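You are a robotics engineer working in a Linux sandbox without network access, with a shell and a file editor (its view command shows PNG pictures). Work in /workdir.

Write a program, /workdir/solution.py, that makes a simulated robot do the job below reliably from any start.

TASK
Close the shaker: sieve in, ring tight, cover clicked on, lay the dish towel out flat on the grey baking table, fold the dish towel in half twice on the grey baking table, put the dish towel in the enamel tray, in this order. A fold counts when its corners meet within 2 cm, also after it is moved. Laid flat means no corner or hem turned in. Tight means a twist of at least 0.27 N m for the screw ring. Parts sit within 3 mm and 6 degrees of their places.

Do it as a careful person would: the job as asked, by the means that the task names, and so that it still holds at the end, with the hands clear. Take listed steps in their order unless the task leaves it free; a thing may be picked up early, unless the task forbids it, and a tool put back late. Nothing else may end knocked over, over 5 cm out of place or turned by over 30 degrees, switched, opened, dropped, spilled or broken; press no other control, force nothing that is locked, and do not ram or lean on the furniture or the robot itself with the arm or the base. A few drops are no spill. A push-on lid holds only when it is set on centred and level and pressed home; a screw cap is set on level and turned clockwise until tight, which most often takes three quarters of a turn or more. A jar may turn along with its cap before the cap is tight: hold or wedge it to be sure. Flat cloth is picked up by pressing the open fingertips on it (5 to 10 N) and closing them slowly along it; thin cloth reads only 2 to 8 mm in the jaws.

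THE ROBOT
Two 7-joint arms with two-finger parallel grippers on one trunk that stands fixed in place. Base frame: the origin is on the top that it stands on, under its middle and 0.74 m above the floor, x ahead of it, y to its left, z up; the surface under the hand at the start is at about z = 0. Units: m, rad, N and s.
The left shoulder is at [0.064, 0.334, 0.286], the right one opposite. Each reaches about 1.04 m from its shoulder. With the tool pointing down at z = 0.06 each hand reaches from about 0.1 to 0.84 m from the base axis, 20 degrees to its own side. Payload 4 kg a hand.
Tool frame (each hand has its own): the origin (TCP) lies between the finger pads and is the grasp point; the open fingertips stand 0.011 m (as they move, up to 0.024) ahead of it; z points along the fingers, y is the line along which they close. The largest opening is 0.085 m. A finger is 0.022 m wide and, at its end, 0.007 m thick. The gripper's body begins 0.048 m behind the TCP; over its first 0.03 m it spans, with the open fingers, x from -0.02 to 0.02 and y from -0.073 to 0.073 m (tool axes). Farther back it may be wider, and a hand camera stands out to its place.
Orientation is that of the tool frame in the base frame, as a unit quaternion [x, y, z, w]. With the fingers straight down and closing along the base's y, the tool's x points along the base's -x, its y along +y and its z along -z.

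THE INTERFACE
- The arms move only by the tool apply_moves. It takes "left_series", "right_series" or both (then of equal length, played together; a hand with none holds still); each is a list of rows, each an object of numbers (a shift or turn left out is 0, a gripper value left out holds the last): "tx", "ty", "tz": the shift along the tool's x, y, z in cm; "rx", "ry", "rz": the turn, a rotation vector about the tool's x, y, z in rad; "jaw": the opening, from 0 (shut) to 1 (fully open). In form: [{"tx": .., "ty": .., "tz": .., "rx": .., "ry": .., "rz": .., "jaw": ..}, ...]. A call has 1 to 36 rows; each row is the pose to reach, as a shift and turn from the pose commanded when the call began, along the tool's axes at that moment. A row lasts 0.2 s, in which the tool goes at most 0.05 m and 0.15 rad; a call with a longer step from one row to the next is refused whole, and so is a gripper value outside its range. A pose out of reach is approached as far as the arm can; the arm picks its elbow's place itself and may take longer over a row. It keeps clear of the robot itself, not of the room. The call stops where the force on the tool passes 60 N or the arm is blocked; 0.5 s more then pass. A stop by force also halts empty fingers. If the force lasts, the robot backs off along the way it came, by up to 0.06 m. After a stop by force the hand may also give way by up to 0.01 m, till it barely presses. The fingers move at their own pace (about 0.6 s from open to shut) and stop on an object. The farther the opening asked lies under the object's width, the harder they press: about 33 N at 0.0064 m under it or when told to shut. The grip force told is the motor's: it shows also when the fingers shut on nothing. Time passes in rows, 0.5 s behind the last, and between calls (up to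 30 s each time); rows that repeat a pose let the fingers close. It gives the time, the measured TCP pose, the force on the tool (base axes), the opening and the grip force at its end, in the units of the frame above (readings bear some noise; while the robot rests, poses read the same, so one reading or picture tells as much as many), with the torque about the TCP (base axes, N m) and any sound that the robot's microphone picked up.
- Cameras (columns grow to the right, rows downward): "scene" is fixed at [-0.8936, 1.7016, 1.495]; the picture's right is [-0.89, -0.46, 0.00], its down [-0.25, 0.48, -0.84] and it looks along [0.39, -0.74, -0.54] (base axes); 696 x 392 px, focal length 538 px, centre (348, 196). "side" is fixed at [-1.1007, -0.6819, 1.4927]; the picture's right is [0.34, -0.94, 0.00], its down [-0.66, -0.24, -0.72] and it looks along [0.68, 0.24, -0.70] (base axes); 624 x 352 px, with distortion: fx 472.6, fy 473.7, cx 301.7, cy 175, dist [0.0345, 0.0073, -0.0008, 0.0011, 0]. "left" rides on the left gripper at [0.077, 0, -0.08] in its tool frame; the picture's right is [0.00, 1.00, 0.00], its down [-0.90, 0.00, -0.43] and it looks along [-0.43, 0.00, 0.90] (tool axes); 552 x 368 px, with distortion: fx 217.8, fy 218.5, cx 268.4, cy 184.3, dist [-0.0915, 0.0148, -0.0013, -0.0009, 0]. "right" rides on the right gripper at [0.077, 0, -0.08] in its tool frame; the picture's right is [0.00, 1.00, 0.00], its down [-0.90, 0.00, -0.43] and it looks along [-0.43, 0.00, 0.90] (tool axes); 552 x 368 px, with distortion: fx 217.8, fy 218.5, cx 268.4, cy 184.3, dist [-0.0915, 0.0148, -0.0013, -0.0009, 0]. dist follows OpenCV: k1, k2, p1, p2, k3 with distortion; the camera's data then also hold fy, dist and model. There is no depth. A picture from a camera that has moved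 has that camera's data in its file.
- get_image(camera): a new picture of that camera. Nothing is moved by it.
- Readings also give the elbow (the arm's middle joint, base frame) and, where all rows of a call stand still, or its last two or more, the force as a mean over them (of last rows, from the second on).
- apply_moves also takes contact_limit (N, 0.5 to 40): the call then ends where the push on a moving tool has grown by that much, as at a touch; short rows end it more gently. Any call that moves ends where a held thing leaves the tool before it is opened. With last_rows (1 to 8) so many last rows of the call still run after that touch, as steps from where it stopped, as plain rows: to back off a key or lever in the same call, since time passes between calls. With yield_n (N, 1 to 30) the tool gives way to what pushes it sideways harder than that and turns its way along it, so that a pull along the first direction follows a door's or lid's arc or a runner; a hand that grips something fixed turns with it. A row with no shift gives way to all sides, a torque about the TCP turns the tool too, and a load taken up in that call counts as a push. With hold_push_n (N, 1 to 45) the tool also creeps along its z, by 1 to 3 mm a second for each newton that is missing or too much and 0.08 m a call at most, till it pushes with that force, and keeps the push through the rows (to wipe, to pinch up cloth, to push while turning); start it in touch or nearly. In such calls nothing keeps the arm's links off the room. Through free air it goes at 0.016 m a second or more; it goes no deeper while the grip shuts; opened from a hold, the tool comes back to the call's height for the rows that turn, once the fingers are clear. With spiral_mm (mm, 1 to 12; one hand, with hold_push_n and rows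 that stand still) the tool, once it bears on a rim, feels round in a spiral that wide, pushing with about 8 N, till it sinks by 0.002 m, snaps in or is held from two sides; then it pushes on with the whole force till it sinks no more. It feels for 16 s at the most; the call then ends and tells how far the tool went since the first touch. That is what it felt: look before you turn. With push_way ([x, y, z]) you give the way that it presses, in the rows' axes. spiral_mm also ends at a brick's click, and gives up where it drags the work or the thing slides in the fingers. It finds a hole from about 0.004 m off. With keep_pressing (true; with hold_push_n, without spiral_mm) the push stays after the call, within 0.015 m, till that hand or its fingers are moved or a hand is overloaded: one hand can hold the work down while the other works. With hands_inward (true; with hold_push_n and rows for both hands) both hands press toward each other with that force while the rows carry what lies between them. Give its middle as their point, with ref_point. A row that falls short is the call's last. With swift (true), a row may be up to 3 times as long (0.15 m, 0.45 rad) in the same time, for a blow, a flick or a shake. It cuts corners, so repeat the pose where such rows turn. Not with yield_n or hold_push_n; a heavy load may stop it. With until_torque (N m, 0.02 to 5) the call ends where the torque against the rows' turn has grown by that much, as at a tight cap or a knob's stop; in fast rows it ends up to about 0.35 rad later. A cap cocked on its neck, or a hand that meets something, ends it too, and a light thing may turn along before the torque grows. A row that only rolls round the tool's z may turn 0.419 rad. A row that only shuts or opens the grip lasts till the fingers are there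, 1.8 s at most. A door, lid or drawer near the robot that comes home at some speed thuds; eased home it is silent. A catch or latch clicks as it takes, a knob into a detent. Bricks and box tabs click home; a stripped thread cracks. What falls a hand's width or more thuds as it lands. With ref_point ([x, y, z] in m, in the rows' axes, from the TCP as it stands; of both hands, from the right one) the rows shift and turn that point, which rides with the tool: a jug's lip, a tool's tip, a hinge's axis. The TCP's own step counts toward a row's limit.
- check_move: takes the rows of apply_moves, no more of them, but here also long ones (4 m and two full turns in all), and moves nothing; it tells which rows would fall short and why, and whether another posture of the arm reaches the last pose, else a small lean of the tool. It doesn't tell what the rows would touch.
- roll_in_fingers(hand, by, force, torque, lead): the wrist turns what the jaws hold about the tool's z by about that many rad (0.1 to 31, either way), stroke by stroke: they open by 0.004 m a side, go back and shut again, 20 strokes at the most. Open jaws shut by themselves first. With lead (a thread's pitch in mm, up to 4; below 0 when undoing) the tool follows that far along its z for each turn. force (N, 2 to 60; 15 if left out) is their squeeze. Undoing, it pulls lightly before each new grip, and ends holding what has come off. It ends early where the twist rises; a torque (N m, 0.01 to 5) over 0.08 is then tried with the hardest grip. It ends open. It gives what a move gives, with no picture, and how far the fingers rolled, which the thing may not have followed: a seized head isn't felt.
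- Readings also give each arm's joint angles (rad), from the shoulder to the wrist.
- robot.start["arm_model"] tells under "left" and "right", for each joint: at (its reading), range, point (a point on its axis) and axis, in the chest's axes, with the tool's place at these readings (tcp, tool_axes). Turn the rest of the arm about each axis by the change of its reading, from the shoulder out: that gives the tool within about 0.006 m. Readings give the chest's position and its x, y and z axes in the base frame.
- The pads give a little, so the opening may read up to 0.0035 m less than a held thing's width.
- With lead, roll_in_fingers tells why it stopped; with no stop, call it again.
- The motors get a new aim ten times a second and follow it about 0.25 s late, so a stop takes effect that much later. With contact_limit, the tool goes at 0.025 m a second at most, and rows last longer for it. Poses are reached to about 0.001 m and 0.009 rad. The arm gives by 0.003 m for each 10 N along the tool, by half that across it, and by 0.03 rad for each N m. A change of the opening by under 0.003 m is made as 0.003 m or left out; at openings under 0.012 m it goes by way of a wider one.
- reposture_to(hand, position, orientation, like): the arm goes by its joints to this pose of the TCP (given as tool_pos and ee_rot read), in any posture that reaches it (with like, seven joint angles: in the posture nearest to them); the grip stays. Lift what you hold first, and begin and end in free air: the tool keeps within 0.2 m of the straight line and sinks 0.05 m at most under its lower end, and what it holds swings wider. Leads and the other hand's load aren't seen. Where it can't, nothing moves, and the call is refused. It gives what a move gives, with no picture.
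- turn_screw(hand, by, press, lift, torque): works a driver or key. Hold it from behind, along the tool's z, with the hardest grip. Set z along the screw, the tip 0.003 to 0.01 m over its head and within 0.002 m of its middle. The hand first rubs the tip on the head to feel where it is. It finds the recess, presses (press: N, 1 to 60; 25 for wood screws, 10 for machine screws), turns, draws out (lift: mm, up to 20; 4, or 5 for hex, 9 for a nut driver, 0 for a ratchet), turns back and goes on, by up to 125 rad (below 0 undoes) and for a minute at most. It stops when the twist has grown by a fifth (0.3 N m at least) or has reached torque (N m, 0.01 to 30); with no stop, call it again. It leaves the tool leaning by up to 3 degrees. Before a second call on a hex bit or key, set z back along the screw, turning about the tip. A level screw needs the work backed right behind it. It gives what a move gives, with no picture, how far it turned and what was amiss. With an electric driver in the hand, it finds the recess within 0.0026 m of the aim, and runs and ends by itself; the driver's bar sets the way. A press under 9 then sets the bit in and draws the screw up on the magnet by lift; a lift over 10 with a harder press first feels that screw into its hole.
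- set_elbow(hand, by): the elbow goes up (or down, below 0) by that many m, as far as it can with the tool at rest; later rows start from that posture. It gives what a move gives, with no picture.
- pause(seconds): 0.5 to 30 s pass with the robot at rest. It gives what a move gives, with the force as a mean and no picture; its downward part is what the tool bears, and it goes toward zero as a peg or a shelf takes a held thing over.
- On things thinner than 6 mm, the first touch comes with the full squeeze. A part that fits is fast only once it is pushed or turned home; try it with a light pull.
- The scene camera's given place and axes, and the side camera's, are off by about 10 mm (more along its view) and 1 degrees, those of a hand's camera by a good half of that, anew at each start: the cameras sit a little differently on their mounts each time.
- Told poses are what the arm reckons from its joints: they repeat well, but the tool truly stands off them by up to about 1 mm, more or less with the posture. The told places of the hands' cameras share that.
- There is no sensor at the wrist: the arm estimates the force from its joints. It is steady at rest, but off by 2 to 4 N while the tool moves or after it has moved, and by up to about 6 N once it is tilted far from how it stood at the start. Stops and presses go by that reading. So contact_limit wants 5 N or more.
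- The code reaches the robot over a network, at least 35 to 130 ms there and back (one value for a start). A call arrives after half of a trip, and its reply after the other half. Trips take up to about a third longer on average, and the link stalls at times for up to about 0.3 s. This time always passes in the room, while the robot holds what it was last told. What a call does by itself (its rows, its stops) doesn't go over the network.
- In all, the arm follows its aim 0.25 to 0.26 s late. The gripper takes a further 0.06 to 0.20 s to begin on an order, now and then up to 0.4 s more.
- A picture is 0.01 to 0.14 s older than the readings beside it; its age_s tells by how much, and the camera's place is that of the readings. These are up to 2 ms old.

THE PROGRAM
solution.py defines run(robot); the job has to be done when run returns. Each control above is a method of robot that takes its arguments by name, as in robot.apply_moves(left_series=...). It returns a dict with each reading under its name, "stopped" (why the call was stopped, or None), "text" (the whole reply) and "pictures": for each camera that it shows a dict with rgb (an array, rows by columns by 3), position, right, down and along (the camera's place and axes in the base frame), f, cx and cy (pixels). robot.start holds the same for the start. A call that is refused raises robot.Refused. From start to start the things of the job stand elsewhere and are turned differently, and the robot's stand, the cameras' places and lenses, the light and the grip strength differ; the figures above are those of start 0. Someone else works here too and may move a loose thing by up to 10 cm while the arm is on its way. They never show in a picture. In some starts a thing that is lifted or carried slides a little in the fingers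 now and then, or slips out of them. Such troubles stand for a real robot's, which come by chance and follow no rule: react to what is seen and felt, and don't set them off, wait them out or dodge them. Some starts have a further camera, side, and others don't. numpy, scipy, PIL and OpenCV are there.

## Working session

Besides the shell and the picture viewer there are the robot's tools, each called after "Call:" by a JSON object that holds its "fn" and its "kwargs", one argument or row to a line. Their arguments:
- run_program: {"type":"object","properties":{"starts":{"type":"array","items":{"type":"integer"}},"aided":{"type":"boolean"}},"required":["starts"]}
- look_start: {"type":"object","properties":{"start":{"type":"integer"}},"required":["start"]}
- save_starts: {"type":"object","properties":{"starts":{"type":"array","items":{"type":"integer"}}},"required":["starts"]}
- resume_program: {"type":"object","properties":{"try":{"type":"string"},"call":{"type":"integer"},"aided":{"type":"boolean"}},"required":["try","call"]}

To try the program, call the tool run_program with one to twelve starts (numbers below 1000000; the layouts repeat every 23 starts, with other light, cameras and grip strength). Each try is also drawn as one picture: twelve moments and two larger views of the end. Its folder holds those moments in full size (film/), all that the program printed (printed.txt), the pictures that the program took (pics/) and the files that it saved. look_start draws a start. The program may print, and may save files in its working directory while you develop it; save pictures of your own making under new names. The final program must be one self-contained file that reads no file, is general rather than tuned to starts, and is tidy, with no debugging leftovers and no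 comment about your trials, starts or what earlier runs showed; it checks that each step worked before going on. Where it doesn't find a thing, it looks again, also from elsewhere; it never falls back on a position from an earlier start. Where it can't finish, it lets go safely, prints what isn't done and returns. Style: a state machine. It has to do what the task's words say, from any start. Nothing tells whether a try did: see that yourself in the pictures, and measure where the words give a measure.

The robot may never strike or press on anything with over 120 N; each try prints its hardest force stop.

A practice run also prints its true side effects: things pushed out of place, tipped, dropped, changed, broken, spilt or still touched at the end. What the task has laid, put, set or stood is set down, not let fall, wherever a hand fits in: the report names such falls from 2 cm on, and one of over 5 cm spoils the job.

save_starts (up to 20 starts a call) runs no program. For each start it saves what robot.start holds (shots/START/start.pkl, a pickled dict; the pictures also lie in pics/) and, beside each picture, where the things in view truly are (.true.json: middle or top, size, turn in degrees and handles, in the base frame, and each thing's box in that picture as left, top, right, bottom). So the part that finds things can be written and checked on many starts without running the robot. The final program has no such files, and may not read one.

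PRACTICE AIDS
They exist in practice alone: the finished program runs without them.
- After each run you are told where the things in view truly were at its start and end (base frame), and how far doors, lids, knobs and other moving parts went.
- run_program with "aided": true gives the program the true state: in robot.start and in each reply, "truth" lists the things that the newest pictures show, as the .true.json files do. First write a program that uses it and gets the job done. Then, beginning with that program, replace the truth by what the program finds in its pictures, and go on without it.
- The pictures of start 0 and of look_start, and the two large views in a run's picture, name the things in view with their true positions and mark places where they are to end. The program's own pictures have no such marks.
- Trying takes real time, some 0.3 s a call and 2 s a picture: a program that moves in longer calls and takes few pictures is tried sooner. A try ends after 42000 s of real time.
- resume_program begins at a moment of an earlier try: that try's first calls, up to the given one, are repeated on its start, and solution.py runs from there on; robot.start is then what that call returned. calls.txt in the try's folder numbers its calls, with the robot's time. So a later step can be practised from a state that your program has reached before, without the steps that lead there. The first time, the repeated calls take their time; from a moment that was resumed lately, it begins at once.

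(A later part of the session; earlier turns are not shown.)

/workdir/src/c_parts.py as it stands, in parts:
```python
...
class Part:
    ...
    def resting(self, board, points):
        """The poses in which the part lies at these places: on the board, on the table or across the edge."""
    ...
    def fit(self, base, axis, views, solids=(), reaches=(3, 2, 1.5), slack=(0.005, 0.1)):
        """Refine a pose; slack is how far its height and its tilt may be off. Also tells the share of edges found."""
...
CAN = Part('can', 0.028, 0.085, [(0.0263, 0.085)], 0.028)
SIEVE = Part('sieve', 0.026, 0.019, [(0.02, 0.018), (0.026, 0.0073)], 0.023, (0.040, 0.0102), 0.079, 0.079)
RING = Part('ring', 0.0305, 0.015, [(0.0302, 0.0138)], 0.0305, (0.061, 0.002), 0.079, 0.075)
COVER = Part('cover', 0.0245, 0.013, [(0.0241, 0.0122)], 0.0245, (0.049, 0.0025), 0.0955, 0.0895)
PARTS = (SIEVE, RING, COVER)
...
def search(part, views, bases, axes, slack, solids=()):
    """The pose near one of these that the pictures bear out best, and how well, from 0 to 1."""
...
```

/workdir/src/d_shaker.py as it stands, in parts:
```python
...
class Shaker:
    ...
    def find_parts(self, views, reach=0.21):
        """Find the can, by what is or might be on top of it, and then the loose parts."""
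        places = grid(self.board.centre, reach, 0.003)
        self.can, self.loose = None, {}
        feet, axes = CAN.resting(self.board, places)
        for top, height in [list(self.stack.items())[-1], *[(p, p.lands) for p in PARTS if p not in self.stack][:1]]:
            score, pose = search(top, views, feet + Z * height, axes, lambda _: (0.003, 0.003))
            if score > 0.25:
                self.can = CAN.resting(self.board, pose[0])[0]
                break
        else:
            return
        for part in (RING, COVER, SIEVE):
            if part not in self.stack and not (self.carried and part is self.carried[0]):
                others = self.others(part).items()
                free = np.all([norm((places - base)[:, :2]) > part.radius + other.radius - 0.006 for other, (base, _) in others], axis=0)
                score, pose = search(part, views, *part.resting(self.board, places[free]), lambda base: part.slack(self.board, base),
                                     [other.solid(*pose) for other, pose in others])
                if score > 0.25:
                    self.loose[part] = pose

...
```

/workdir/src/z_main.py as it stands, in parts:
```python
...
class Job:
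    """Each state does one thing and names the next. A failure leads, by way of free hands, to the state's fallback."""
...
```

```bash
cd /workdir; cat src/f_towel.py
```

```text
# ---------------------------------------------------------------- handling the towel

THINNEST = 0.0013               # jaws that read less have only nipped the hem


def touching(point, axes, width, clearance, out):
    """Where the TCP stands when the pads are just over a point near an edge of the cloth; `out` leads off the cloth.

    A pitched hand touches with one corner of each pad, which has to be on the cloth as well as the pad's middle.
    """
    raised = axes[:, 0] * np.clip(0.11 * axes[2, 0], -0.011, 0.011)
    share = np.clip(0.5 - 0.7 * unit(raised) @ out, 0, 1)
    return at_height(point, clearance) - axes[:, 2] * tip_ahead(width) + raised * (share, share, 1)


def holding(point, axes, width=None):
    """The pose in which the shut fingertips are at a point."""
    return to(point - axes[:, 2] * tip_ahead(0), axes, width)


def leaning(way, angle):
    """The turn that leans a hand's wrist toward a level direction."""
    return turned(np.cross(Z, way) * angle)


def trailing(depth, run):
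    """Steps (along, up) that lay hanging cloth down such that its hem is drawn along from the first touch."""
    lying = np.array([length for length in (1e-4, 0.012, 0.03, 0.06, 0.1, 0.15, 0.2) if length < 0.7 * depth])
    pull, hanging = 0.4 * lying, depth - lying
    drawn = (run - depth) * 0.8 * np.minimum(0.3 + lying / 0.02, 1)
    return [*zip(drawn + lying + pull * np.arcsinh(hanging / pull), np.hypot(hanging, pull) - pull), (run, 0.013)]


def outward(corners):
    """The ways in which the corners of a polygon point."""
    sides = unit(np.roll(corners, -1, axis=0) - corners)
    return unit(np.roll(sides, 1, axis=0) - sides)


def off_wall(position):
    """The nearest place in which a hand can turn freely."""
    return np.minimum(position, (0.6, 1, 1))


def yaw_of(axes):
    return heading(axes[:, 1]) - PI / 2


def wrist_roll(hand, position, yaw):
    """About how far the last joint of a hand that points down is from the middle of its range."""
    return wrapped(yaw - PI - heading(position - SHOULDER[hand]))


def pinch_axes(hand, point, way, turn=0.0):
    """A hand's axes for a pinch that closes along `way` as nearly as reach allows and can then make that turn."""
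    offset, pitch = np.mgrid[-1.5:1.51:0.05, -0.6:0.61:0.025].reshape(2, -1)
    easy = heading(point - SHOULDER[hand]) + PI + 0.4 * SIDE[hand] - turn / 2
    yaw = easy + wrapped(heading(way) + PI / 2 + offset - easy, PI)
    wrist = norm((point - SHOULDER[hand])[:2] + 0.31 * (np.sin(pitch) * [np.cos(yaw), np.sin(yaw)]).T)
    centres, radii = hand_spheres(-Z * tip_ahead(0), np.eye(3), 0.04)
    wallward = -np.c_[np.cos(yaw) * np.cos(pitch), np.sin(yaw), np.cos(yaw) * np.sin(pitch)]
    body = point[0] + (wallward @ centres.T + radii - 0.07 * centres[:, 2])[:, -10:].max(axis=1)
    trouble = np.abs(wrist - np.clip(wrist, 0.275, 0.7)) + np.maximum(body + 0.016 - WALL_X, 0)
    best = np.argmin(offset ** 2 + pitch ** 2 + 100 * trouble)
    return down(yaw[best], pitch[best])


class Towel:
    """What all work on the towel shares: looking at it, pinching it up and letting it go."""

    MIDDLE = vec(0.48, 0, 0)    # of the free part of the table in front of both arms
    SURVEY = {h: to((0.49, 0.18 * SIDE[h], 0.28), inward(h, 0), OPEN) for h in HANDS}
    ASIDE = {h: to((0.47, 0.45 * SIDE[h], 0.25), inward(h, 0.6), OPEN) for h in HANDS}

    def __init__(self, arms, eyes, board, red_things):
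        self.arms, self.eyes, self.board = arms, eyes, board
        self.red_things = red_things    # outlines of what must not be taken for the towel

    def take_posture(self):
        self.arms.go({h: to(at_height(self.arms.place(h), 0.28), width=OPEN) for h in HANDS})
        for hand in HANDS[::-1]:
            self.arms.reposture(hand, *self.SURVEY[hand][:2])

    def approach(self, key):
        """Move empty hands through free air; each wrist turns away from the wall, and the way that it can go."""
        arms, keys = self.arms, [{}, {}, {}]
        for hand, (goal, axes, width) in key.items():
            start, now = arms.place(hand), arms.axes(hand)
            turn = (wrist_roll(hand, goal, yaw_of(axes)) - wrist_roll(hand, start, yaw_of(now))
                    + heading(goal - SHOULDER[hand]) - heading(start - SHOULDER[hand]))
            if start[0] > 0.6:
                keys[0][hand] = to(off_wall(start))
            if abs(turn) > 2.8:
                keys[1][hand] = to(off_wall(at_height((start + goal) / 2, max(start[2], goal[2]))),
                                   down(yaw_of(now) + turn / 2), width)
            keys[2][hand] = to(off_wall(goal), axes, width)
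        for part in keys + [key] * any(goal[0] > 0.6 for goal, _, _ in key.values()):
            if part:
                arms.leave(part)

    def outline(self, *hands, centre=MIDDLE, reach=(0.25, 0.38), height=0.002):
        outline = Outline(Plan([self.eyes.look(h) for h in hands], centre, reach, self.red_things, height))
        draw(self.arms, outline)  # DEV
        return outline

    def survey(self, height=0.002):
        """Look down on the working area with both cameras; a flipped wrist or a drifted elbow is set right."""
        with contextlib.suppress(Failed):
            self.approach(self.SURVEY)
        for hand, (position, axes, _) in self.SURVEY.items():
            joints = self.arms.reading[hand + '_joint angles']
            if joints[5] < 0 or abs(joints[2]) > 1.1 or norm(self.arms.place(hand) - position) > 0.01:
                self.arms.reposture(hand, position, axes)
        return self.outline(*HANDS, height=height)

    def find(self):
        """Points of the towel, wherever it lies."""
        stations = [('right', (0.36, -0.22, 0.24), down(1.1 * PI)), *[(h, *self.SURVEY[h][:2]) for h in HANDS],
                    ('right', (0.42, -0.6, 0.28), down(0.8 * PI, 0.1)), ('left', (0.38, 0.3, 0.28), down(PI))]
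        for hand, position, axes in stations:
            points = red_patch(self.eyes.look_from(hand, vec(*position), axes), self.red_things)
            if points is not None:
                return points
        raise Failed('the towel was not found')

    def clear(self, tip):
        """Whether the fingers have room round a tip."""
        return self.board.beyond(tip.place)[0] > 0.04 and tip.place[0] < WALL_X - 0.03

    def holds(self, hand):
        return 0.0006 < self.arms.width(hand) < 0.02

    def check_hold(self, *hands):
        for hand in hands:
            if not self.holds(hand):
                raise Failed(f'the {hand} hand does not hold the towel')

    def pinch(self, spots, width, push=7, clearance=0.004, step=0.0):
        """Pinch the cloth up from the table; spots gives a point, the hand's axes and the way out for each hand.

        Where the outer finger stands beside the cloth, the hand tilts so that it is lower by `step`.
        """
        arms, widths = self.arms, [width] * 2 + list(np.arange(width - 0.01, 0.012, -0.01)) + [0]

        def tilted(hand, opening):
            _, axes, out = spots[hand]
            return leaning(out, math.asin(step / (max(opening, 0.016) + 0.004))) @ axes

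        goals = {h: touching(spots[h][0], tilted(h, width), width, clearance, spots[h][2]) for h in spots}
        self.approach({h: to(goals[h] + Z * 0.06, tilted(h, width), width) for h in spots})
        arms.leave({h: to(goals[h]) for h in spots})
        rows = {h + '_series': arms.series(h, [(goals[h] + (tilted(h, width) - tilted(h, w))[:, 2] * 0.02, tilted(h, w), w)
                                               for w in widths]) for h in spots}
        arms.call('apply_moves', **rows, hold_push_n=push)
        snap(self.eyes, 'shut', list(spots))  # DEV

    def release(self, *hands, width=0.04):
        """Open these hands where they are and lift them off the cloth."""
        self.arms.leave({**{h: to(width=width) for h in hands}, 'rows': 2})
        self.arms.leave({h: to(self.arms.place(h) + Z * 0.06) for h in hands})

    def check_layers(self, hands, thinnest, thickest):
        """Let go again unless the jaws' openings show the right number of layers."""
        if not all(thinnest < self.arms.width(h) < thickest for h in hands):
            self.release(*hands, width=0.05)
            raise Failed('the fingers did not get the right layers')

    def let_go(self):
        """Lay down in the working area what the hands still hold, and open them."""
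        arms, held = self.arms, [h for h in HANDS if self.holds(h)]
        arms.leave({h: to(at_height(arms.place(h), max(arms.place(h)[2], 0.09)), None, 0 if h in held else 0.04) for h in HANDS})
        goals = {h: vec(0.47, arms.place(h)[1], 0.04) for h in held}
        if len(held) == 1:
            self.approach({OTHER[held[0]]: self.ASIDE[OTHER[held[0]]]})
            goals[held[0]][1] = 0.28 * SIDE[held[0]]
        if held:
            arms.leave({h: to(goals[h] + Z * 0.05, down(yaw_of(arms.axes(h)))) for h in held})
            arms.leave({h: to(goals[h]) for h in held})
            self.release(*held)


class Spreading(Towel):
    """Untangles the towel and lays it out flat, with its long sides across in front of the robot."""

    NEAR, FAR = 0.28, 0.7       # between which the towel is laid

    def pinch_tips(self, tips, turns, inset=0.012, width=0.046):
        """Pinch up tips of the towel, such that the hands can make these turns afterwards."""
        points = {h: tip.place - tip.out * inset for h, tip in tips.items()}
        self.pinch({h: (points[h], pinch_axes(h, points[h], tip.out, turns[h]), tip.out) for h, tip in tips.items()},
                   width, step=0.0012)
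        self.arms.leave({h: to(self.arms.place(h) + Z * 0.025) for h in tips})

    def take(self, hand, tip):
        """Grip the towel at a tip, or farther in if the hand stays empty."""
        for inset, width in ((0.011, 0.042), (0.022, 0.07)):
            self.pinch_tips({hand: tip}, {hand: 0}, inset, width)
            if THINNEST < self.arms.width(hand) < 0.012:
                return
            self.release(hand)
        raise Failed('the towel could not be pinched up')

    def take_first(self):
        """Grip the towel by the tip that sticks out farthest; tells with which hand."""
        points = self.find()
        centre = np.median(points, axis=0)
        hand = 'left' if centre[1] > 0.05 else 'right'
        end = points[np.argmax(norm(points - centre) - 2 * np.maximum(0.2 - points[:, 0], 0))]
        axes = pinch_axes(hand, end, np.cross(Z, end - SHOULDER[hand]))
        self.approach({hand: holding(at_height(end, 0.13), axes, OPEN), OTHER[hand]: self.ASIDE[OTHER[hand]]})
        outline = self.outline(hand, centre=end, reach=(0.2, 0.2))
        tips = [tip for tip in outline.tips() if norm(tip.place - end) < 0.07 and self.clear(tip)]
        if not tips:
            raise Failed('the towel shows no tip')
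        tip = max(tips, key=lambda tip: norm(tip.place - centre) - 0.1 * tip.angle)
        say('first', hand, end, tip.place, tip.out, tip.angle)  # DEV
        self.take(hand, tip)
        return hand

    def drag(self, hand):
        """Let the towel hang from one hand and draw it out across the table; gives its outline."""
        arms, other = self.arms, OTHER[hand]

        def pose(y, z, pitch):
            return {hand: to((0.47, SIDE[hand] * y, z), inward(hand, pitch), 0)}

        self.approach({other: self.ASIDE[other]})
        arms.go({hand: to(off_wall(at_height(arms.place(hand), 0.15)))}, pose(0.05, 0.48, 1.1), pose(-0.2, 0.61, 1.42),
                pose(-0.28, 0.61, 1.42), soft=3)
        snap(self.eyes, 'hang', [other])  # DEV
        arms.go(pose(-0.17, 0.55, 1.35), pose(0.1, 0.29, 1.0), {**pose(0.34, 0.06, 0.6), other: self.SURVEY[other]},
                pose(0.4, 0.04, 0.6), soft=3)
        self.check_hold(hand)
        return self.outline(other)

    def untangle(self, tips=()):
        """Hand over hand until two opposite corners are held, then lay the towel out by them."""
        arms, tip = self.arms, min(tips, key=lambda tip: tip.angle, default=None)
        if tip is None:
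            hand = self.take_first()
        else:
            hand = 'left' if tip.place[1] > 0 else 'right'
            self.approach({OTHER[hand]: self.ASIDE[OTHER[hand]]})
            self.take(hand, tip)
        for least in (0.55, 0.44, 0.44, 0):
            tips, other = self.drag(hand).tips(), OTHER[hand]
            if not tips:
                raise Failed("the towel's tail is not in view")
            tail = max(tips, key=lambda tip: norm(tip.place - arms.place(hand)))
            length = norm((tail.place - arms.place(hand))[:2])
            say('tail', tail.place, tail.angle, 'length', length)  # DEV
            self.take(other, tail)
            if length > least:
                return self.lay_out({h: inward(h, 0) for h in HANDS}, 1, 0.28, 0.28)
            self.release(hand)
            hand = other

    def spread(self, ends, centre):
        """Lift the towel by the ends of a long hem and lay it out with the other side up, which leaves these ends flat."""
        tips = dict(zip(HANDS, sorted(ends, key=lambda end: -end.place[1])))
        way = np.sign(np.cross(centre - tips['right'].place, tips['left'].place - tips['right'].place)[2])
        turns = {h: wrapped(heading(vec(-way, -SIDE[h])) - heading(tips[h].out)) for h in HANDS}
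        say('spread', way, turns)  # DEV
        self.pinch_tips(tips, turns)
        self.check_layers(HANDS, THINNEST, 0.005)
        yaws = {h: yaw_of(self.arms.axes(h)) + turns[h] for h in HANDS}
        self.lay_out({h: down(yaws[h] + wrapped(-way * SIDE[h] * PI / 4 - yaws[h], PI)) for h in HANDS}, way, 0.26, 0.32)

    def lay_out(self, upright, way, widest, depth):
        """Let the towel hang between the hands, `depth` long, and lay it down along x, this way."""
        arms, start = self.arms, self.NEAR if way > 0 else self.FAR
        half = min(widest, norm((arms.place('left') - arms.place('right'))[:2]) / 2 - 0.01)

        def both(run, z, aside=0.0, width=0):
            x = start + way * run
            lean = leaning(-X, np.interp(x, (0.3, 0.6, 0.7), (-0.15, 0.2 + 0.4 * z, 0.35 + 1.1 * z)))
            return {h: holding(vec(x, SIDE[h] * (half + aside), z), lean @ leaning(Y * SIDE[h], 0.5) @ upright[h], width)
                    for h in HANDS}

        arms.go({h: to(off_wall(at_height(arms.place(h), 0.1))) for h in HANDS}, both(0.2, 0.28), both(0.08, 0.37), both(0, 0.37), soft=3)
        self.check_hold(*HANDS)
        arms.go(both(0, 0.37, widest - half), step=0.003, contact_limit=6)
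        half = np.subtract(*[arms.place(h) + arms.axes(h)[:, 2] * tip_ahead(0) for h in HANDS])[1] / 2 - 0.003
        snap(self.eyes, 'taut', ['left'])  # DEV
        run = depth + 0.04
        arms.go(both(0, depth + 0.015), *[both(*step) for step in trailing(depth, run)], soft=3)
        self.check_hold(*HANDS)
        snap(self.eyes, 'laid')  # DEV
        arms.go({**both(run, 0.016, 0, 0.03), 'rows': 2})
        arms.leave(both(run, 0.07, 0.02, None))

    def in_place(self, corners):
        """Whether the towel lies such that both hands can work on it."""
        return (unit(corners[1] - corners[0])[1] > 0.97 and abs(corners[:, 1].mean()) < 0.06
                and self.NEAR < corners[:, 0].min() and corners[:, 0].max() < self.FAR - 0.007)

    def raised(self, corners):
        """About how high the corners stand up: seen aslant, a tip seems to lie that far from where the edges meet."""
        hems, heights = {'left': [1, 2], 'right': [0, 3]}, np.zeros(4)
        middles = {h: corners[hems[h]].mean(axis=0) for h in HANDS}
        self.approach({h: to(middles[h] + (0, 0.07 * SIDE[h], 0.15), inward(h, 0.65), 0) for h in HANDS})
        for hand in HANDS:
            outline = self.outline(hand, centre=middles[hand], reach=(0.22, 0.16))
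            for i in hems[hand]:
                corner = outline.corner(corners[i], *unit(corners[[i - 1, i - 3]] - corners[i]), (0.05, 0.13))
                near = [tip for tip in outline.tips() if norm(tip.place - corner) < 0.045]
                heights[i] = abs(min(near, key=lambda tip: tip.angle).place - corner)[1] if near else 0.03
        say('RAISED', mm(heights))  # DEV
        return heights

    def wipe(self, corner, out, missing):
        """Wipe a corner outward, which opens it if it lies turned over on top, and press it down."""
        hand = 'left' if corner[1] > 0 else 'right'
        axes, start = pinch_axes(hand, corner, out), 0.045 + 2 * missing

        def over(inset, clearance, rows=1):
            return {hand: to(touching(corner - out * inset, axes, 0, clearance, out), axes, 0), 'rows': rows}

        self.approach({hand: over(start, 0.05)[hand]})
        for key in (over(start, 0.0045), over(0.008, 0.004, 6), over(0.008, -0.001, 2), over(0.008, 0.05)):
            self.arms.leave(key)
        snap(self.eyes, 'wiped', [hand])  # DEV


class Folding(Towel):
    """Folds the towel by lifting it along a middle line and laying it down again, and draws it into the tray."""

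    OVER_TRAY = [to(position, down(yaw * PI), OPEN)
                 for position, yaw in (((0.2, -0.63, 0.31), 0.8), ((0.36, -0.6, 0.33), 1), ((0.2, -0.74, 0.3), 0.6))]

    def grip_line(self, ends, axes, width, clearance, thickness):
        """Pinch the towel up across a line, at both its ends; ends gives the point on the edge for each hand."""
        outs = {h: unit(ends[h] - ends[OTHER[h]]) for h in HANDS}
        self.pinch({h: (ends[h] - outs[h] * 0.017, axes[h], outs[h]) for h in HANDS}, width, 10, clearance)
        self.check_layers(HANDS, *thickness)

    def fold(self, depth, end, turn, way, lean):
        """Lift the gripped line, turn it, and lay the towel down along `way` so that the line comes to `end`."""
        arms, run = self.arms, depth + 0.085
        held = {h: (arms.place(h) + arms.axes(h)[:, 2] * tip_ahead(0), arms.axes(h)) for h in HANDS}
        middle, start = sum(point for point, _ in held.values()) / 2, end - way * run

        def both(place, z, share, turn=turn, width=0, back=0.0):
            spin, tilt = turned(Z * turn), leaning(way, lean * share)
            return {h: holding(at_height(place + spin @ (point - middle), z) + tilt[:, 2] * back, tilt @ spin @ axes, width)
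                    for h, (point, axes) in held.items()}

        shares = np.linspace(0, 1, 2 + int(abs(turn) / 0.4))
        arms.go(both(middle, depth * 0.8, 0, 0),
                *[both(middle + (start - middle) * u, depth + 0.028, 0.3 * u, turn * u) for u in shares], soft=3)
        self.check_hold(*HANDS)
        snap(self.eyes, 'apex')  # DEV
        arms.go(*[both(start + way * along, up, max(0.3, along / run)) for along, up in trailing(depth, run)], soft=3)
        self.check_hold(*HANDS)
        snap(self.eyes, 'landed', ['right'])  # DEV
        arms.leave({**both(end, 0.013 + 0.006 * lean, 1, width=0.025), 'rows': 2})
        arms.leave(both(end + way * 0.01, 0.02, 0.6, width=None, back=0.06))

    def first_fold(self, outline, corners):
        """The short hems come together; the crease ends up on the left."""
        ends = {'left': outline.middle(*corners[:2]), 'right': outline.middle(*corners[2:])}
        back, far = unit(ends['right'] - ends['left']), ends['left'][0]
        off_the_wall = {'left': np.interp(far, (0.65, 0.7), (0.25, 0.6)), 'right': np.interp(far, (0.65, 0.7), (0, 0.55))}
        self.grip_line(ends, {h: leaning(back, off_the_wall[h]) @ down(heading(back)) for h in HANDS}, 0.046, 0.003, (0.001, 0.006))
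        self.fold(LONG / 2 - 0.012, vec(0.46, 0.13, 0), -heading(-back), Y, 0.6)

    def second_fold(self, outline, corners):
        """The long hems come together, with the crease on the right. The far half, which lands on top, needs less cloth."""
        left, right = sorted((outline.middle(*corners[:2]), outline.middle(*corners[2:])), key=lambda end: -end[1])
        ends = {'left': left + X * 0.001, 'right': right + X * 0.005}
        yaw, way = heading(ends['left'] - ends['right']), unit(vec(0.1, -1, 0))
        self.grip_line(ends, dict.fromkeys(HANDS, down(yaw)), 0.069, 0.006, (0.0028, 0.009))
        self.fold(SHORT / 2 - 0.015, vec(0.44, -0.045, 0), wrapped(heading(way) - PI / 2 - yaw), way, 0.7)

    def find_tray(self):
        views = []
        for station in self.OVER_TRAY:
            self.approach({**self.SURVEY, 'right': station})
            views.append(self.eyes.look('right'))
            try:
                return Tray(views)
            except Failed:
                pass
        raise Failed('the tray was not found')

    @staticmethod
    def tow_path(tip, back, tray):
        """The way for the towing fingers, from a curve for the point 0.2 m behind them that the towel turns about."""
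        trail = tray.axes @ turned(Z * 0.68)[:, 0]
        first, last = tip + back * 0.225, tray.centre - tray.axes @ (0.092, 0.057, 0) + trail * 0.2
        knots = np.array([first, (0.44, -0.33, 0), last + trail * 0.16, last])
        curve = CubicHermiteSpline((0, 1), knots[::3], 3 * np.diff(knots, axis=0)[::2])
        shares = np.linspace(0.12, 1, 10)
        return curve(shares) + 0.2 * unit(curve(shares, 1)), unit(curve(shares, 1))

    def put_away(self, corners, tray):
        """Grip all layers at the corner where the creases meet, and tow the towel over the table into the tray."""
        arms, index = self.arms, np.argmin(corners @ (1, 1, 0))
        tip, out = corners[index], outward(corners)[index]
        axes = pinch_axes('right', tip, out, 0.3)
        self.pinch({'right': (tip - out * 0.0255, axes, out)}, 0.065, 8, 0.008, step=0.0048)
        self.check_layers(('right',), 0.0028, 0.012)
        keys = [holding(at_height(tip - out * 0.01, 0.021), axes, 0)]
        points, ways = self.tow_path(tip, unit(corners[index - 2] - tip), tray)
        for point, way in zip(points, ways):
            aside = (point - SHOULDER['right']) * [1, 1, 0]
            lean = leaning(unit(aside), np.clip((0.29 - norm(aside)) / 0.3, 0, 0.5))
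            height = min(np.interp(tray.beyond(point), (0.03, 0.16), (0.09, 0.022)), 0.04 + 0.7 * norm(point - points[-1]))
            keys.append(holding(at_height(point, height), lean @ turned(Z * (heading(way) - heading(out))) @ axes))
        arms.move('right', *keys, to(keys[-1][0] - Z * 0.024), soft=3)
        self.check_hold('right')
        snap(self.eyes, 'towed', ['right'])  # DEV
        self.release('right', width=0.03)

    def lies_in(self, tray):
        """Whether all of the towel lies inside the tray's rim."""
        self.approach({'right': self.OVER_TRAY[0]})
        view = self.eyes.look('right')
        outline = Outline(Plan([view], tray.centre, (0.26, 0.26), height=0.012))
        draw(self.arms, outline)  # DEV
        say('INSIDE', Tray([view]).beyond(outline.points).max(), outline.rectangle(LONG / 2, SHORT / 2, 0.03) is not None)  # DEV
        return Tray([view]).beyond(outline.points).max() < 0.005
```

```bash
cd /workdir; cat dev/hooks.py dev/build.py dev/t.py dev/g.sh; cat /tmp/s.py /tmp/h.py
```

```text
def keep(arms, camera, picture, cam=None, tag=''):
    name='p%03d%s'%(arms.calls,camera[0])
    d=dict(picture); d['last']={k:v for k,v in arms.reading.items() if k not in('pictures','arm_model')}; d['truth']=arms.truth; d['cam']=camera
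    if cam: d['mount']=cam.mount.copy(); d['grey']=cam.grey
    pickle.dump(d,open(name+'.pkl','wb'))
    cv2.imwrite(name+tag+'.png',picture['rgb'][:,:,::-1])
    if not tag: say(arms.calls,'pic',name)
def thing(arms,name):
    if not isinstance(name,str): name={'can':'shaker can','sieve':'sieve top','ring':'screw ring','cover':'dust cover'}[name.name]
    t=next((t for t in arms.truth or [] if t['name']==name),None)
    return t and {k:v for k,v in t.items() if k in('centre','tilt','own_corners','lies_open','yaw')}
    
def corners(arms):
    return np.array(thing(arms,'dish towel')['own_corners'])
def gaps(arms,tag):
    t=thing(arms,'dish towel')
    if not t: return say('GAPS',tag,'unseen')
    c=np.array(t['own_corners']); D=lambda i,j:int(1000*norm(c[i]-c[j]))
    say('GAPS',tag,' '.join('(%d %d %d)'%tuple(np.round(p*1000)) for p in c),'01:%d 32:%d 03:%d 12:%d 02:%d 13:%d'%(D(0,1),D(3,2),D(0,3),D(1,2),D(0,2),D(1,3)),t.get('lies_open'))
def snap(eyes,tag,hands=HANDS):
    for h in hands:
        p=eyes.arms.call('get_image',camera=h)['pictures'][h]; keep(eyes.arms,h,p,eyes.cameras.get(h),tag)
    gaps(eyes.arms,tag)
def lowest(arms):
    t=thing(arms,'dish towel')
    if not t: return 'unseen'
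    c=np.array(t['own_corners']); return 'true', int(c[:,2].argmin()), c[c[:,2].argmin()].tolist()
def draw(arms,o):
    p=o.plan; im=cv2.applyColorMap(np.clip((p.dye+0.2)*200,0,255).astype(np.uint8),cv2.COLORMAP_TURBO)
    for q,tr in zip(((o.points-p.origin)*1000).astype(int),o.true): im[q[0],q[1]]=255*tr
    t=thing(arms,'dish towel')
    for i,c in enumerate(t['own_corners'] if t else []):
        q=((np.array(c)-p.origin)*1000).astype(int); cv2.circle(im,(int(q[1]),int(q[0])),2,(255,0,255),-1)
    for tip in o.tips():
        q=((tip.place-p.origin)*1000).astype(int); r=(q+tip.out*30).astype(int); cv2.line(im,(int(q[1]),int(q[0])),(int(r[1]),int(r[0])),(255,255,255) if tip.angle<1.9 else (0,0,0),2)
    cv2.imwrite('p%03dmap.png'%arms.calls,im[::-1,::-1]); gaps(arms,'survey')
def start_no(): return int(os.getcwd().split('start')[-1])
def setup(robot):
    job=Job(robot); arms,eyes,sh=job.arms,job.eyes,job.shaker; f='/workdir/dev/state_%d.pkl'%start_no()
    if not os.path.exists(f):
        sh.prepare()
        pickle.dump(({h:(c.mount,c.grey) for h,c in eyes.cameras.items()},sh.can,[RING.solid(*sh.loose[RING])] if RING in sh.loose else []),open(f,'wb'))
    cams,can,red=pickle.load(open(f,'rb'))
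    job.spreading,job.folding=[k(arms,eyes,Board(vec(0.135,0.16,0,0.1,0.125)),red) for k in (Spreading,Folding)]
    for h in HANDS: eyes.cameras[h].mount,eyes.cameras[h].grey=cams[h]
    return job
def peek(eyes,hand='left'):
    eyes.arms.call('get_image',camera=hand); return corners(eyes.arms)
def mm(v): return np.round(np.array(v)*1000).astype(int).tolist()
import sys,glob,re
"usage: build.py [final] [test.py]"
parts=[open(f).read() for f in sorted(glob.glob('/workdir/src/[a-z]_*.py'))]
src=''.join(parts)
args=sys.argv[1:]
if 'final' in args:
    src=''.join(l for l in src.splitlines(True) if not l.rstrip().endswith('# DEV'))
    src=re.sub(r'\n{4,}','\n\n\n',src).rstrip()+'\n'
else:
    src+='\n'+open('/workdir/dev/hooks.py').read()
    for a in args: src+='\n'+open(a).read()
open('/workdir/solution.py','w').write(src)
compile(src,'solution.py','exec')
def run(robot):
    job=Job(robot); job.until=760; job.run()
cd /workdir; for r in runs/$1_*; do echo $r; grep -E "GAPS|FAILED|first|tail|hem|spread|\||${2:-zzz}" $r/log.txt | grep -v "${3:-zzz}" | cut -c1-150; done; date
exec(open('/tmp/h.py').read().split("if __name__")[0])
class A: truth=None
def thing(*a): return None
def test(run,ns,stack=(),reach=0.21):
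    log=open(f'runs/{run}/log.txt').read().split('\n'); vals=eval([l for l in log if l.startswith('calibrate')][0].split('calibrate ')[1].rsplit(' ',1)[0])
    vs=[ld(f'runs/{run}/p{n:03d}r.pkl') for n in ns]
    for v in vs: v.camera.mount=np.array(vals[:6])
    s=Shaker(A(),None); s.board=Board(np.array(vals[6:]))
    for p,h in stack: s.stack[p]=h
    t=time.time(); print('==',run,ns); s.find_parts(vs,reach); print('  ->',s.can,[(p.name,np.round(b[0],3)) for p,b in s.loose.items()],'%.1fs'%(time.time()-t)); return s
test('067_start4',(4,7,10,13,24))
test('067_start4',(52,55,58))
test('067_start4',(61,64,67,70,73),reach=0.3)
test('067_start8',(4,7,10,13,24))
test('067_start8',(78,81,84))
test('067_start8',(78,81,84),[(SIEVE,0.079)])
test('067_start9',(4,7,10,13,24))
test('067_start9',(128,131,134),[(SIEVE,0.079),(RING,0.075),(COVER,0.0955)])
test('067_start9',(128,131,134),[(SIEVE,0.079),(RING,0.075)])
exec(open('/workdir/dev/off.py').read())
def ld(f):
    d=pickle.load(open(f,'rb')); cams={}; c=cams[d['cam']]=Camera(); c.mount,c.grey=d['mount'],d['grey']; return load(f,cams)
if __name__=='__main__':
  for f,part,off in (('067_start8/p053r',SIEVE,(-0.0113,0,0.0324)),('067_start8/p057r',SIEVE,(-0.0113,0,0.0324)),('067_start8/p062r',SIEVE,(-0.0113,0,0.0324)),('067_start4/p139r',SIEVE,(-0.0112,0,0.0323)),('067_start9/p033r',SIEVE,(-0.0112,0,0.0323)),('067_start4/p160r',RING,(-0.0081,0,0.0214)),('067_start9/p105r',COVER,(-0.0078,0,0.0241))):
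    v=ld(f'runs/{f}.pkl'); p,R,w=v.tool; axis=R@vec(0.4259,0,-0.9048); b0=p+R@np.array(off)
    print(f,'w',w,'assumed',np.round(b0,4),'true',v.truth.get({'sieve':'sieve top','ring':'screw ring','cover':'dust cover'}[part.name],{}).get('centre'),v.truth.get({'sieve':'sieve top','ring':'screw ring','cover':'dust cover'}[part.name],{}).get('tilt'))
    for dz in (0,0.003,0.006,0.009):
        for reaches,slack in (((6,3,2,1.5),(0.01,0.02)),((3,2,1.5),(0.01,0.1))):
            b,a,s=part.fit(b0-Z*dz,axis,[v],(),reaches,slack); print('   ',dz,np.round((b-b0)*1000,1),np.round(a,2),round(s,2),end='')
        print()
```

```bash
cd /workdir; python3 - <<'E'
s=open('src/d_shaker.py').read()
old="""        for top, height in [list(self.stack.items())[-1], *[(p, p.lands) for p in PARTS if p not in self.stack][:1]]:
"""
new="""        for top, height in [*reversed(self.stack.items()), *[(p, p.lands) for p in PARTS if p not in self.stack][:1]]:
"""
assert old in s
s=s.replace(old,new)
open('src/d_shaker.py','w').write(s)
E
cat > dev/t.py <<'E'
def run(robot):
    job=Job(robot); job.until=1100; job.run()
E
python3 dev/build.py dev/t.py; python3 /tmp/s.py 2>&1 | cut -c1-200
```

```text
== 067_start4 (4, 7, 10, 13, 24)
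search can [0.1957, 0.1256, 0.0115] [0.0001, -0.0, 1.0] score 0.73 share 0.98
search ring [0.0481, 0.2289, 0.0118] [-0.0, -0.0, 1.0] score 0.76 share 0.99
search cover [0.081, 0.1154, 0.0115] [-0.0001, -0.0001, 1.0] score 0.75 share 1.00
search sieve [0.2589, 0.2304, 0.0089] [0.4734, 0.0064, 0.8808] score 0.64 share 0.93
  -> [0.19568478 0.12564965 0.012     ] [('ring', array([0.048, 0.229, 0.012])), ('cover', array([0.081, 0.115, 0.011])), ('sieve', array([0.259, 0.23 , 0.009]))] 7.5s
== 067_start4 (52, 55, 58)
search can [0.1959, 0.1256, 0.0115] [0.0, 0.0, 1.0] score 0.70 share 0.94
search ring [0.0483, 0.2289, 0.0118] [0.0, -0.0, 1.0] score 0.76 share 1.00
search cover [0.0813, 0.1155, 0.0117] [-0.0, -0.0, 1.0] score 0.72 share 1.00
search sieve [0.1252, 0.0111, 0.0] [0.0, 0.0, 1.0] score 0.37 share 0.90
  -> [0.19590218 0.12558525 0.012     ] [('ring', array([0.048, 0.229, 0.012])), ('cover', array([0.081, 0.115, 0.012])), ('sieve', array([0.125, 0.011, 0.   ]))] 4.6s
== 067_start4 (61, 64, 67, 70, 73)
search can [0.1958, 0.1256, 0.0115] [0.0001, -0.0, 1.0] score 0.66 share 0.84
search ring [0.0479, 0.229, 0.0117] [-0.0001, 0.0001, 1.0] score 0.79 share 0.99
search cover [0.081, 0.1153, 0.0115] [0.0001, -0.0, 1.0] score 0.77 share 1.00
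search sieve [0.125, 0.011, -0.0001] [0.0, 0.0, 1.0] score 0.41 share 0.79
search sieve [0.0137, 0.0401, 0.0004] [0.0244, -0.1162, 0.9929] score 0.33 share 0.20
  -> [0.1958119  0.12555798 0.012     ] [('ring', array([0.048, 0.229, 0.012])), ('cover', array([0.081, 0.115, 0.012])), ('sieve', array([ 0.125,  0.011, -0.   ]))] 16.5s
== 067_start8 (4, 7, 10, 13, 24)
search can [0.195, 0.1251, 0.0112] [0.0001, -0.0, 1.0] score 0.73 share 0.97
search ring [0.0965, 0.1955, 0.0118] [0.0001, -0.0001, 1.0] score 0.78 share 1.00
search cover [0.1184, 0.0594, 0.0107] [0.0014, -0.4681, 0.8837] score 0.67 share 1.00
search sieve [0.0111, 0.2173, 0.0086] [-0.4352, -0.0159, 0.9002] score 0.63 share 0.90
  -> [0.19504869 0.12511117 0.012     ] [('ring', array([0.097, 0.195, 0.012])), ('cover', array([0.118, 0.059, 0.011])), ('sieve', array([0.011, 0.217, 0.009]))] 7.8s
== 067_start8 (78, 81, 84)
search can [0.2238, 0.1013, 0.011] [-0.0, -0.0001, 1.0] score 0.58 share 0.95
search ring [0.0966, 0.1962, 0.0114] [0.0, -0.0, 1.0] score 0.75 share 1.00
search cover [0.1181, 0.06, 0.0103] [0.0111, -0.4776, 0.8785] score 0.60 share 1.00
search sieve [0.0335, 0.0353, 0.0003] [0.022, 0.0044, 0.9997] score 0.35 share 0.26
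search sieve [0.0183, 0.0475, 0.0064] [-0.1395, -0.3114, 0.94] score 0.35 share 0.23
search sieve [0.0026, 0.0301, -0.0] [-0.0, 0.0, 1.0] score 0.33 share 0.21
search sieve [0.0645, 0.0358, 0.0004] [0.0072, -0.0214, 0.9997] score 0.33 share 0.24
  -> [0.22380823 0.10131641 0.012     ] [('ring', array([0.097, 0.196, 0.011])), ('cover', array([0.118, 0.06 , 0.01 ]))] 6.3s
== 067_start8 (78, 81, 84)
search sieve [0.0469, 0.0161, 0.0794] [-0.0, -0.0, 1.0] score 0.28 share 0.34
search sieve [0.0342, 0.0291, 0.0784] [-0.0, 0.0, 1.0] score 0.28 share 0.22
search sieve [0.047, 0.0516, 0.0791] [0.0, -0.0, 1.0] score 0.27 share 0.22
search sieve [-0.0218, 0.0522, 0.079] [0.0, 0.0, 1.0] score 0.26 share 0.35
search can [0.2238, 0.1013, 0.011] [-0.0, -0.0001, 1.0] score 0.58 share 0.95
search ring [0.0966, 0.1962, 0.0114] [0.0, -0.0, 1.0] score 0.75 share 1.00
search cover [0.1181, 0.06, 0.0103] [0.0111, -0.4776, 0.8785] score 0.60 share 1.00
  -> [0.22380823 0.10131641 0.012     ] [('ring', array([0.097, 0.196, 0.011])), ('cover', array([0.118, 0.06 , 0.01 ]))] 6.2s
== 067_start9 (4, 7, 10, 13, 24)
search can [0.195, 0.1256, 0.0121] [0.0001, -0.0001, 1.0] score 0.74 share 0.94
search ring [0.0109, 0.1939, 0.0102] [-0.339, -0.0063, 0.9408] score 0.69 share 0.90
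search cover [0.0801, 0.1152, 0.0118] [0.0001, -0.0001, 1.0] score 0.75 share 1.00
search sieve [0.2402, 0.2287, 0.0117] [0.0001, 0.0001, 1.0] score 0.62 share 0.82
  -> [0.19499436 0.12561194 0.012     ] [('ring', array([0.011, 0.194, 0.01 ])), ('cover', array([0.08 , 0.115, 0.012])), ('sieve', array([0.24 , 0.229, 0.012]))] 7.4s
== 067_start9 (128, 131, 134)
search cover [0.1969, 0.1275, 0.1058] [0.0, -0.0, 1.0] score 0.51 share 0.88
  -> [0.19691865 0.12748711 0.012     ] [] 0.8s
== 067_start9 (128, 131, 134)
search sieve [0.0462, 0.0157, 0.0792] [-0.0, -0.0, 1.0] score 0.27 share 0.26
search sieve [0.0341, 0.0289, 0.0787] [0.0, 0.0, 1.0] score 0.25 share 0.25
search sieve [0.0554, 0.0015, 0.0793] [0.0, -0.0, 1.0] score 0.25 share 0.27
search sieve [0.0468, 0.0516, 0.0791] [0.0, -0.0, 1.0] score 0.25 share 0.14
search can [0.201, 0.1257, 0.0145] [-0.0001, 0.0, 1.0] score 0.43 share 0.56
search can [-0.0235, 0.0516, -0.0] [0.0, 0.0, 1.0] score 0.32 share 0.32
search can [0.0452, 0.0153, 0.0002] [-0.0, -0.0, 1.0] score 0.27 share 0.25
search can [-0.0721, 0.0515, -0.0001] [0.0, -0.0, 1.0] score 0.27 share 0.29
search cover [0.1969, 0.1275, 0.1058] [0.0, -0.0, 1.0] score 0.51 share 0.88
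search cover [0.1227, 0.2695, 0.0075] [-0.0106, 0.3234, 0.9462] score 0.25 share 0.06
  -> [0.19691865 0.12748711 0.012     ] [] 7.5s
```

```bash
cd /workdir; python3 - <<'E'
s=open('src/d_shaker.py').read()
old=s[s.index("        for top, height in [*reversed"):s.index("        for part in (RING, COVER, SIEVE):")]
new="""        tops = [*self.stack.items(), *[(p, p.lands) for p in PARTS if p not in self.stack][:1]]
        score, pose = max((search(top, views, feet + Z * height, axes, lambda _: (0.003, 0.003)) for top, height in tops),
                          key=lambda fit: fit[0])
        if score < 0.25:
            return
        self.can = CAN.resting(self.board, pose[0])[0]
"""
s=s.replace(old,new)
open('src/d_shaker.py','w').write(s)
E
python3 dev/build.py dev/t.py; python3 /tmp/s.py 2>&1 | grep -E "==|->" | cut -c1-200
```

```text
== 067_start4 (4, 7, 10, 13, 24)
  -> [0.19568478 0.12564965 0.012     ] [('ring', array([0.048, 0.229, 0.012])), ('cover', array([0.081, 0.115, 0.011])), ('sieve', array([0.259, 0.23 , 0.009]))] 12.6s
== 067_start4 (52, 55, 58)
  -> [0.19590218 0.12558525 0.012     ] [('ring', array([0.048, 0.229, 0.012])), ('cover', array([0.081, 0.115, 0.012])), ('sieve', array([0.125, 0.011, 0.   ]))] 7.6s
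== 067_start4 (61, 64, 67, 70, 73)
  -> [0.1958119  0.12555798 0.012     ] [('ring', array([0.048, 0.229, 0.012])), ('cover', array([0.081, 0.115, 0.012])), ('sieve', array([ 0.125,  0.011, -0.   ]))] 22.7s
== 067_start8 (4, 7, 10, 13, 24)
  -> [0.19504869 0.12511117 0.012     ] [('ring', array([0.097, 0.195, 0.012])), ('cover', array([0.118, 0.059, 0.011])), ('sieve', array([0.011, 0.217, 0.009]))] 12.2s
== 067_start8 (78, 81, 84)
  -> [0.22380823 0.10131641 0.012     ] [('ring', array([0.097, 0.196, 0.011])), ('cover', array([0.118, 0.06 , 0.01 ]))] 10.3s
== 067_start8 (78, 81, 84)
  -> [0.22380823 0.10131641 0.012     ] [('ring', array([0.097, 0.196, 0.011])), ('cover', array([0.118, 0.06 , 0.01 ]))] 6.8s
== 067_start9 (4, 7, 10, 13, 24)
  -> [0.19499436 0.12561194 0.012     ] [('ring', array([0.011, 0.194, 0.01 ])), ('cover', array([0.08 , 0.115, 0.012])), ('sieve', array([0.24 , 0.229, 0.012]))] 12.4s
== 067_start9 (128, 131, 134)
  -> [0.19691865 0.12748711 0.012     ] [] 6.5s
== 067_start9 (128, 131, 134)
  -> [0.19691865 0.12748711 0.012     ] [] 7.6s
```

Call:
{"fn": "run_program", "kwargs": {
  "starts": [4,8,9],
  "aided": true
}}

```text
start 4: the program ran to its end; ended at 974 s after 576 calls; force stops 0; side effects: none; picture: runs/068_start4/film.png
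truly, at the start (base frame, m): sieve top middle [0.263, 0.23, 0.018], turned -85.0 degrees; screw ring middle [0.047, 0.229, 0.02], turned -90.0 degrees; dust cover middle [0.08, 0.115, 0.019], turned -90.0 degrees; dish towel middle [0.194, -0.237, 0.025], its own corners [[0.267, -0.345, 0.001], [0.157, -0.23, 0.001], [0.082, -0.209, 0.013], [0.257, -0.311, 0.041]], 16% lying open; grey baking table top [0.33, -0.23, 0.0], turned 90.0 degrees; towel tray top [0.133, -0.55, 0.004], turned -100.0 degrees; enamel tray middle [0.133, -0.55, 0.014], turned -100.0 degrees
truly, at the end (base frame, m): sieve top middle [0.196, 0.125, 0.101], turned -36.0 degrees; screw ring middle [0.196, 0.125, 0.094], turned 45.0 degrees; dust cover middle [0.196, 0.125, 0.108], turned -121.0 degrees; dish towel middle [0.5, 0.002, 0.001], its own corners [[0.675, -0.245, 0.001], [0.647, 0.224, 0.013], [0.327, 0.249, 0.001], [0.346, -0.234, 0.012]], 98% lying open; grey baking table top [0.33, -0.23, 0.0], turned 90.0 degrees; towel tray top [0.133, -0.55, 0.004], turned -100.0 degrees; shaker can middle [0.196, 0.125, 0.055], turned -103.0 degrees; small drying board middle [0.136, 0.161, 0.006], turned -90.0 degrees
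truly, parts that move: pink mailer left inner wall turns from 90 (shut) to 0 (open) degrees: 0 at the start, 0 to 0 on the way, 0 at the end; pink mailer left front ear turns from 90 (shut) to 0 (open) degrees: -0 at the start, -0 to -0 on the way, -0 at the end; pink mailer left outer wall turns from 90 (shut) to 0 (open) degrees: 0 at the start, 0 to 0 on the way, 0 at the end; pink mailer right outer wall turns from 90 (shut) to 0 (open) degrees: -0 at the start, -0 to -0 on the way, -0 at the end; pink mailer right front ear turns from 90 (shut) to 0 (open) degrees: -0 at the start, -0 to -0 on the way, -0 at the end; pink mailer right wall top turns from 90 (shut) to 0 (open) degrees: 0 at the start, 0 to 0 on the way, 0 at the end; pink mailer right inner wall turns from 90 (shut) to 0 (open) degrees: 0 at the start, 0 to 0 on the way, 0 at the end; pink mailer front wall turns from 90 (shut) to 0 (open) degrees: 0 at the start, 0 to 0 on the way, 0 at the end
Not done: towel laid flat, first fold, second fold, towel in the tray

start 8: the program ran to its end; ended at 1124 s after 643 calls; force stops 0; side effects: none; picture: runs/068_start8/film.png
truly, at the start (base frame, m): sieve top middle [0.006, 0.217, 0.018], turned 163.0 degrees; screw ring middle [0.096, 0.196, 0.02], turned 16.0 degrees; dust cover middle [0.118, 0.056, 0.017], turned -78.0 degrees; dish towel middle [0.173, -0.23, 0.026], its own corners [[0.254, -0.334, 0.001], [0.147, -0.233, 0.001], [0.03, -0.201, 0.027], [0.237, -0.292, 0.055]], 20% lying open; grey baking table top [0.33, -0.23, 0.0], turned 90.0 degrees; towel tray top [0.124, -0.642, 0.004], turned -79.0 degrees
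truly, at the end (base frame, m): sieve top middle [0.196, 0.126, 0.1], turned 121.0 degrees; screw ring middle [0.196, 0.125, 0.094], turned 151.0 degrees; dust cover middle [0.196, 0.125, 0.109], turned 160.0 degrees; dish towel middle [0.501, 0.003, 0.002], its own corners [[0.673, -0.236, 0.016], [0.645, 0.219, 0.011], [0.333, 0.249, 0.013], [0.345, -0.228, 0.001]], 98% lying open; grey baking table top [0.33, -0.23, 0.0], turned 90.0 degrees; towel tray top [0.124, -0.642, 0.004], turned -79.0 degrees; pink mailer tuck flap middle [0.617, -0.21, -0.356], turned to -0.0 degrees (shut 90.0, open 0.0)
truly, parts that move: pink mailer left inner wall turns from 90 (shut) to 0 (open) degrees: 0 at the start, 0 to 0 on the way, 0 at the end; pink mailer left front ear turns from 90 (shut) to 0 (open) degrees: -0 at the start, -0 to -0 on the way, -0 at the end; pink mailer left outer wall turns from 90 (shut) to 0 (open) degrees: 0 at the start, 0 to 0 on the way, 0 at the end; pink mailer right front ear turns from 90 (shut) to 0 (open) degrees: -0 at the start, -0 to -0 on the way, -0 at the end; pink mailer right outer wall turns from 90 (shut) to 0 (open) degrees: -0 at the start, -0 to -0 on the way, -0 at the end; pink mailer front wall turns from 90 (shut) to 0 (open) degrees: 0 at the start, 0 to 0 on the way, 0 at the end; pink mailer right inner wall turns from 90 (shut) to 0 (open) degrees: 0 at the start, 0 to 0 on the way, 0 at the end; pink mailer right back ear turns from 90 (shut) to 0 (open) degrees: 0 at the start, 0 to 0 on the way, 0 at the end
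second fold: the fingers did not get the right layers
inspect half: the corners do not meet
second fold: the fingers did not get the right layers
inspect half: the corners do not meet

start 9: the program ran to its end; ended at 1116 s after 623 calls; force stops 0; side effects: none; picture: runs/068_start9/film.png
truly, at the start (base frame, m): sieve top middle [0.241, 0.228, 0.022], turned 9.0 degrees; screw ring middle [0.009, 0.194, 0.018], turned 60.0 degrees; dust cover middle [0.08, 0.115, 0.019], turned -90.0 degrees; dish towel middle [0.192, -0.187, 0.032], its own corners [[0.292, -0.253, 0.001], [0.152, -0.182, 0.001], [0.053, -0.187, 0.001], [0.256, -0.223, 0.039]], 14% lying open; grey baking table top [0.33, -0.23, 0.0], turned 90.0 degrees; towel tray top [0.172, -0.652, 0.004], turned -71.0 degrees; shaker can middle [0.195, 0.125, 0.055], turned -90.0 degrees; enamel tray middle [0.172, -0.652, 0.014], turned -71.0 degrees
truly, at the end (base frame, m): sieve top middle [0.195, 0.126, 0.1], turned -65.0 degrees; screw ring middle [0.195, 0.126, 0.094], turned 129.0 degrees; dust cover middle [0.195, 0.126, 0.108], turned -121.0 degrees; dish towel middle [0.537, 0.017, 0.004], its own corners [[0.597, 0.315, 0.006], [0.37, -0.074, 0.007], [0.61, -0.284, 0.015], [0.359, 0.111, 0.008]], 58% lying open; grey baking table top [0.33, -0.23, 0.0], turned 90.0 degrees; towel tray top [0.172, -0.652, 0.004], turned -71.0 degrees; shaker can middle [0.195, 0.126, 0.055], turned -103.0 degrees
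truly, parts that move: pink mailer left inner wall turns from 90 (shut) to 0 (open) degrees: 0 at the start, 0 to 0 on the way, 0 at the end; pink mailer left front ear turns from 90 (shut) to 0 (open) degrees: -0 at the start, -0 to -0 on the way, -0 at the end; pink mailer back wall turns from 90 (shut) to 0 (open) degrees: -0 at the start, -0 to -0 on the way, -0 at the end; pink mailer front wall turns from 90 (shut) to 0 (open) degrees: 0 at the start, 0 to 0 on the way, 0 at the end; pink mailer left outer wall turns from 90 (shut) to 0 (open) degrees: 0 at the start, 0 to 0 on the way, 0 at the end; pink mailer right outer wall turns from 90 (shut) to 0 (open) degrees: -0 at the start, -0 to -0 on the way, -0 at the end; pink mailer right front ear turns from 90 (shut) to 0 (open) degrees: -0 at the start, -0 to -0 on the way, -0 at the end; pink mailer lid turns from 90 (shut) to 0 (open) degrees: -0 at the start, -0 to -0 on the way, -0 at the end
second fold: the fingers did not get the right layers
inspect half: the corners do not meet
first fold: stopped in row 4 (left hand): the held thing left the tool; the commanded pose is now the measured one
inspect half: the corners do not meet
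```

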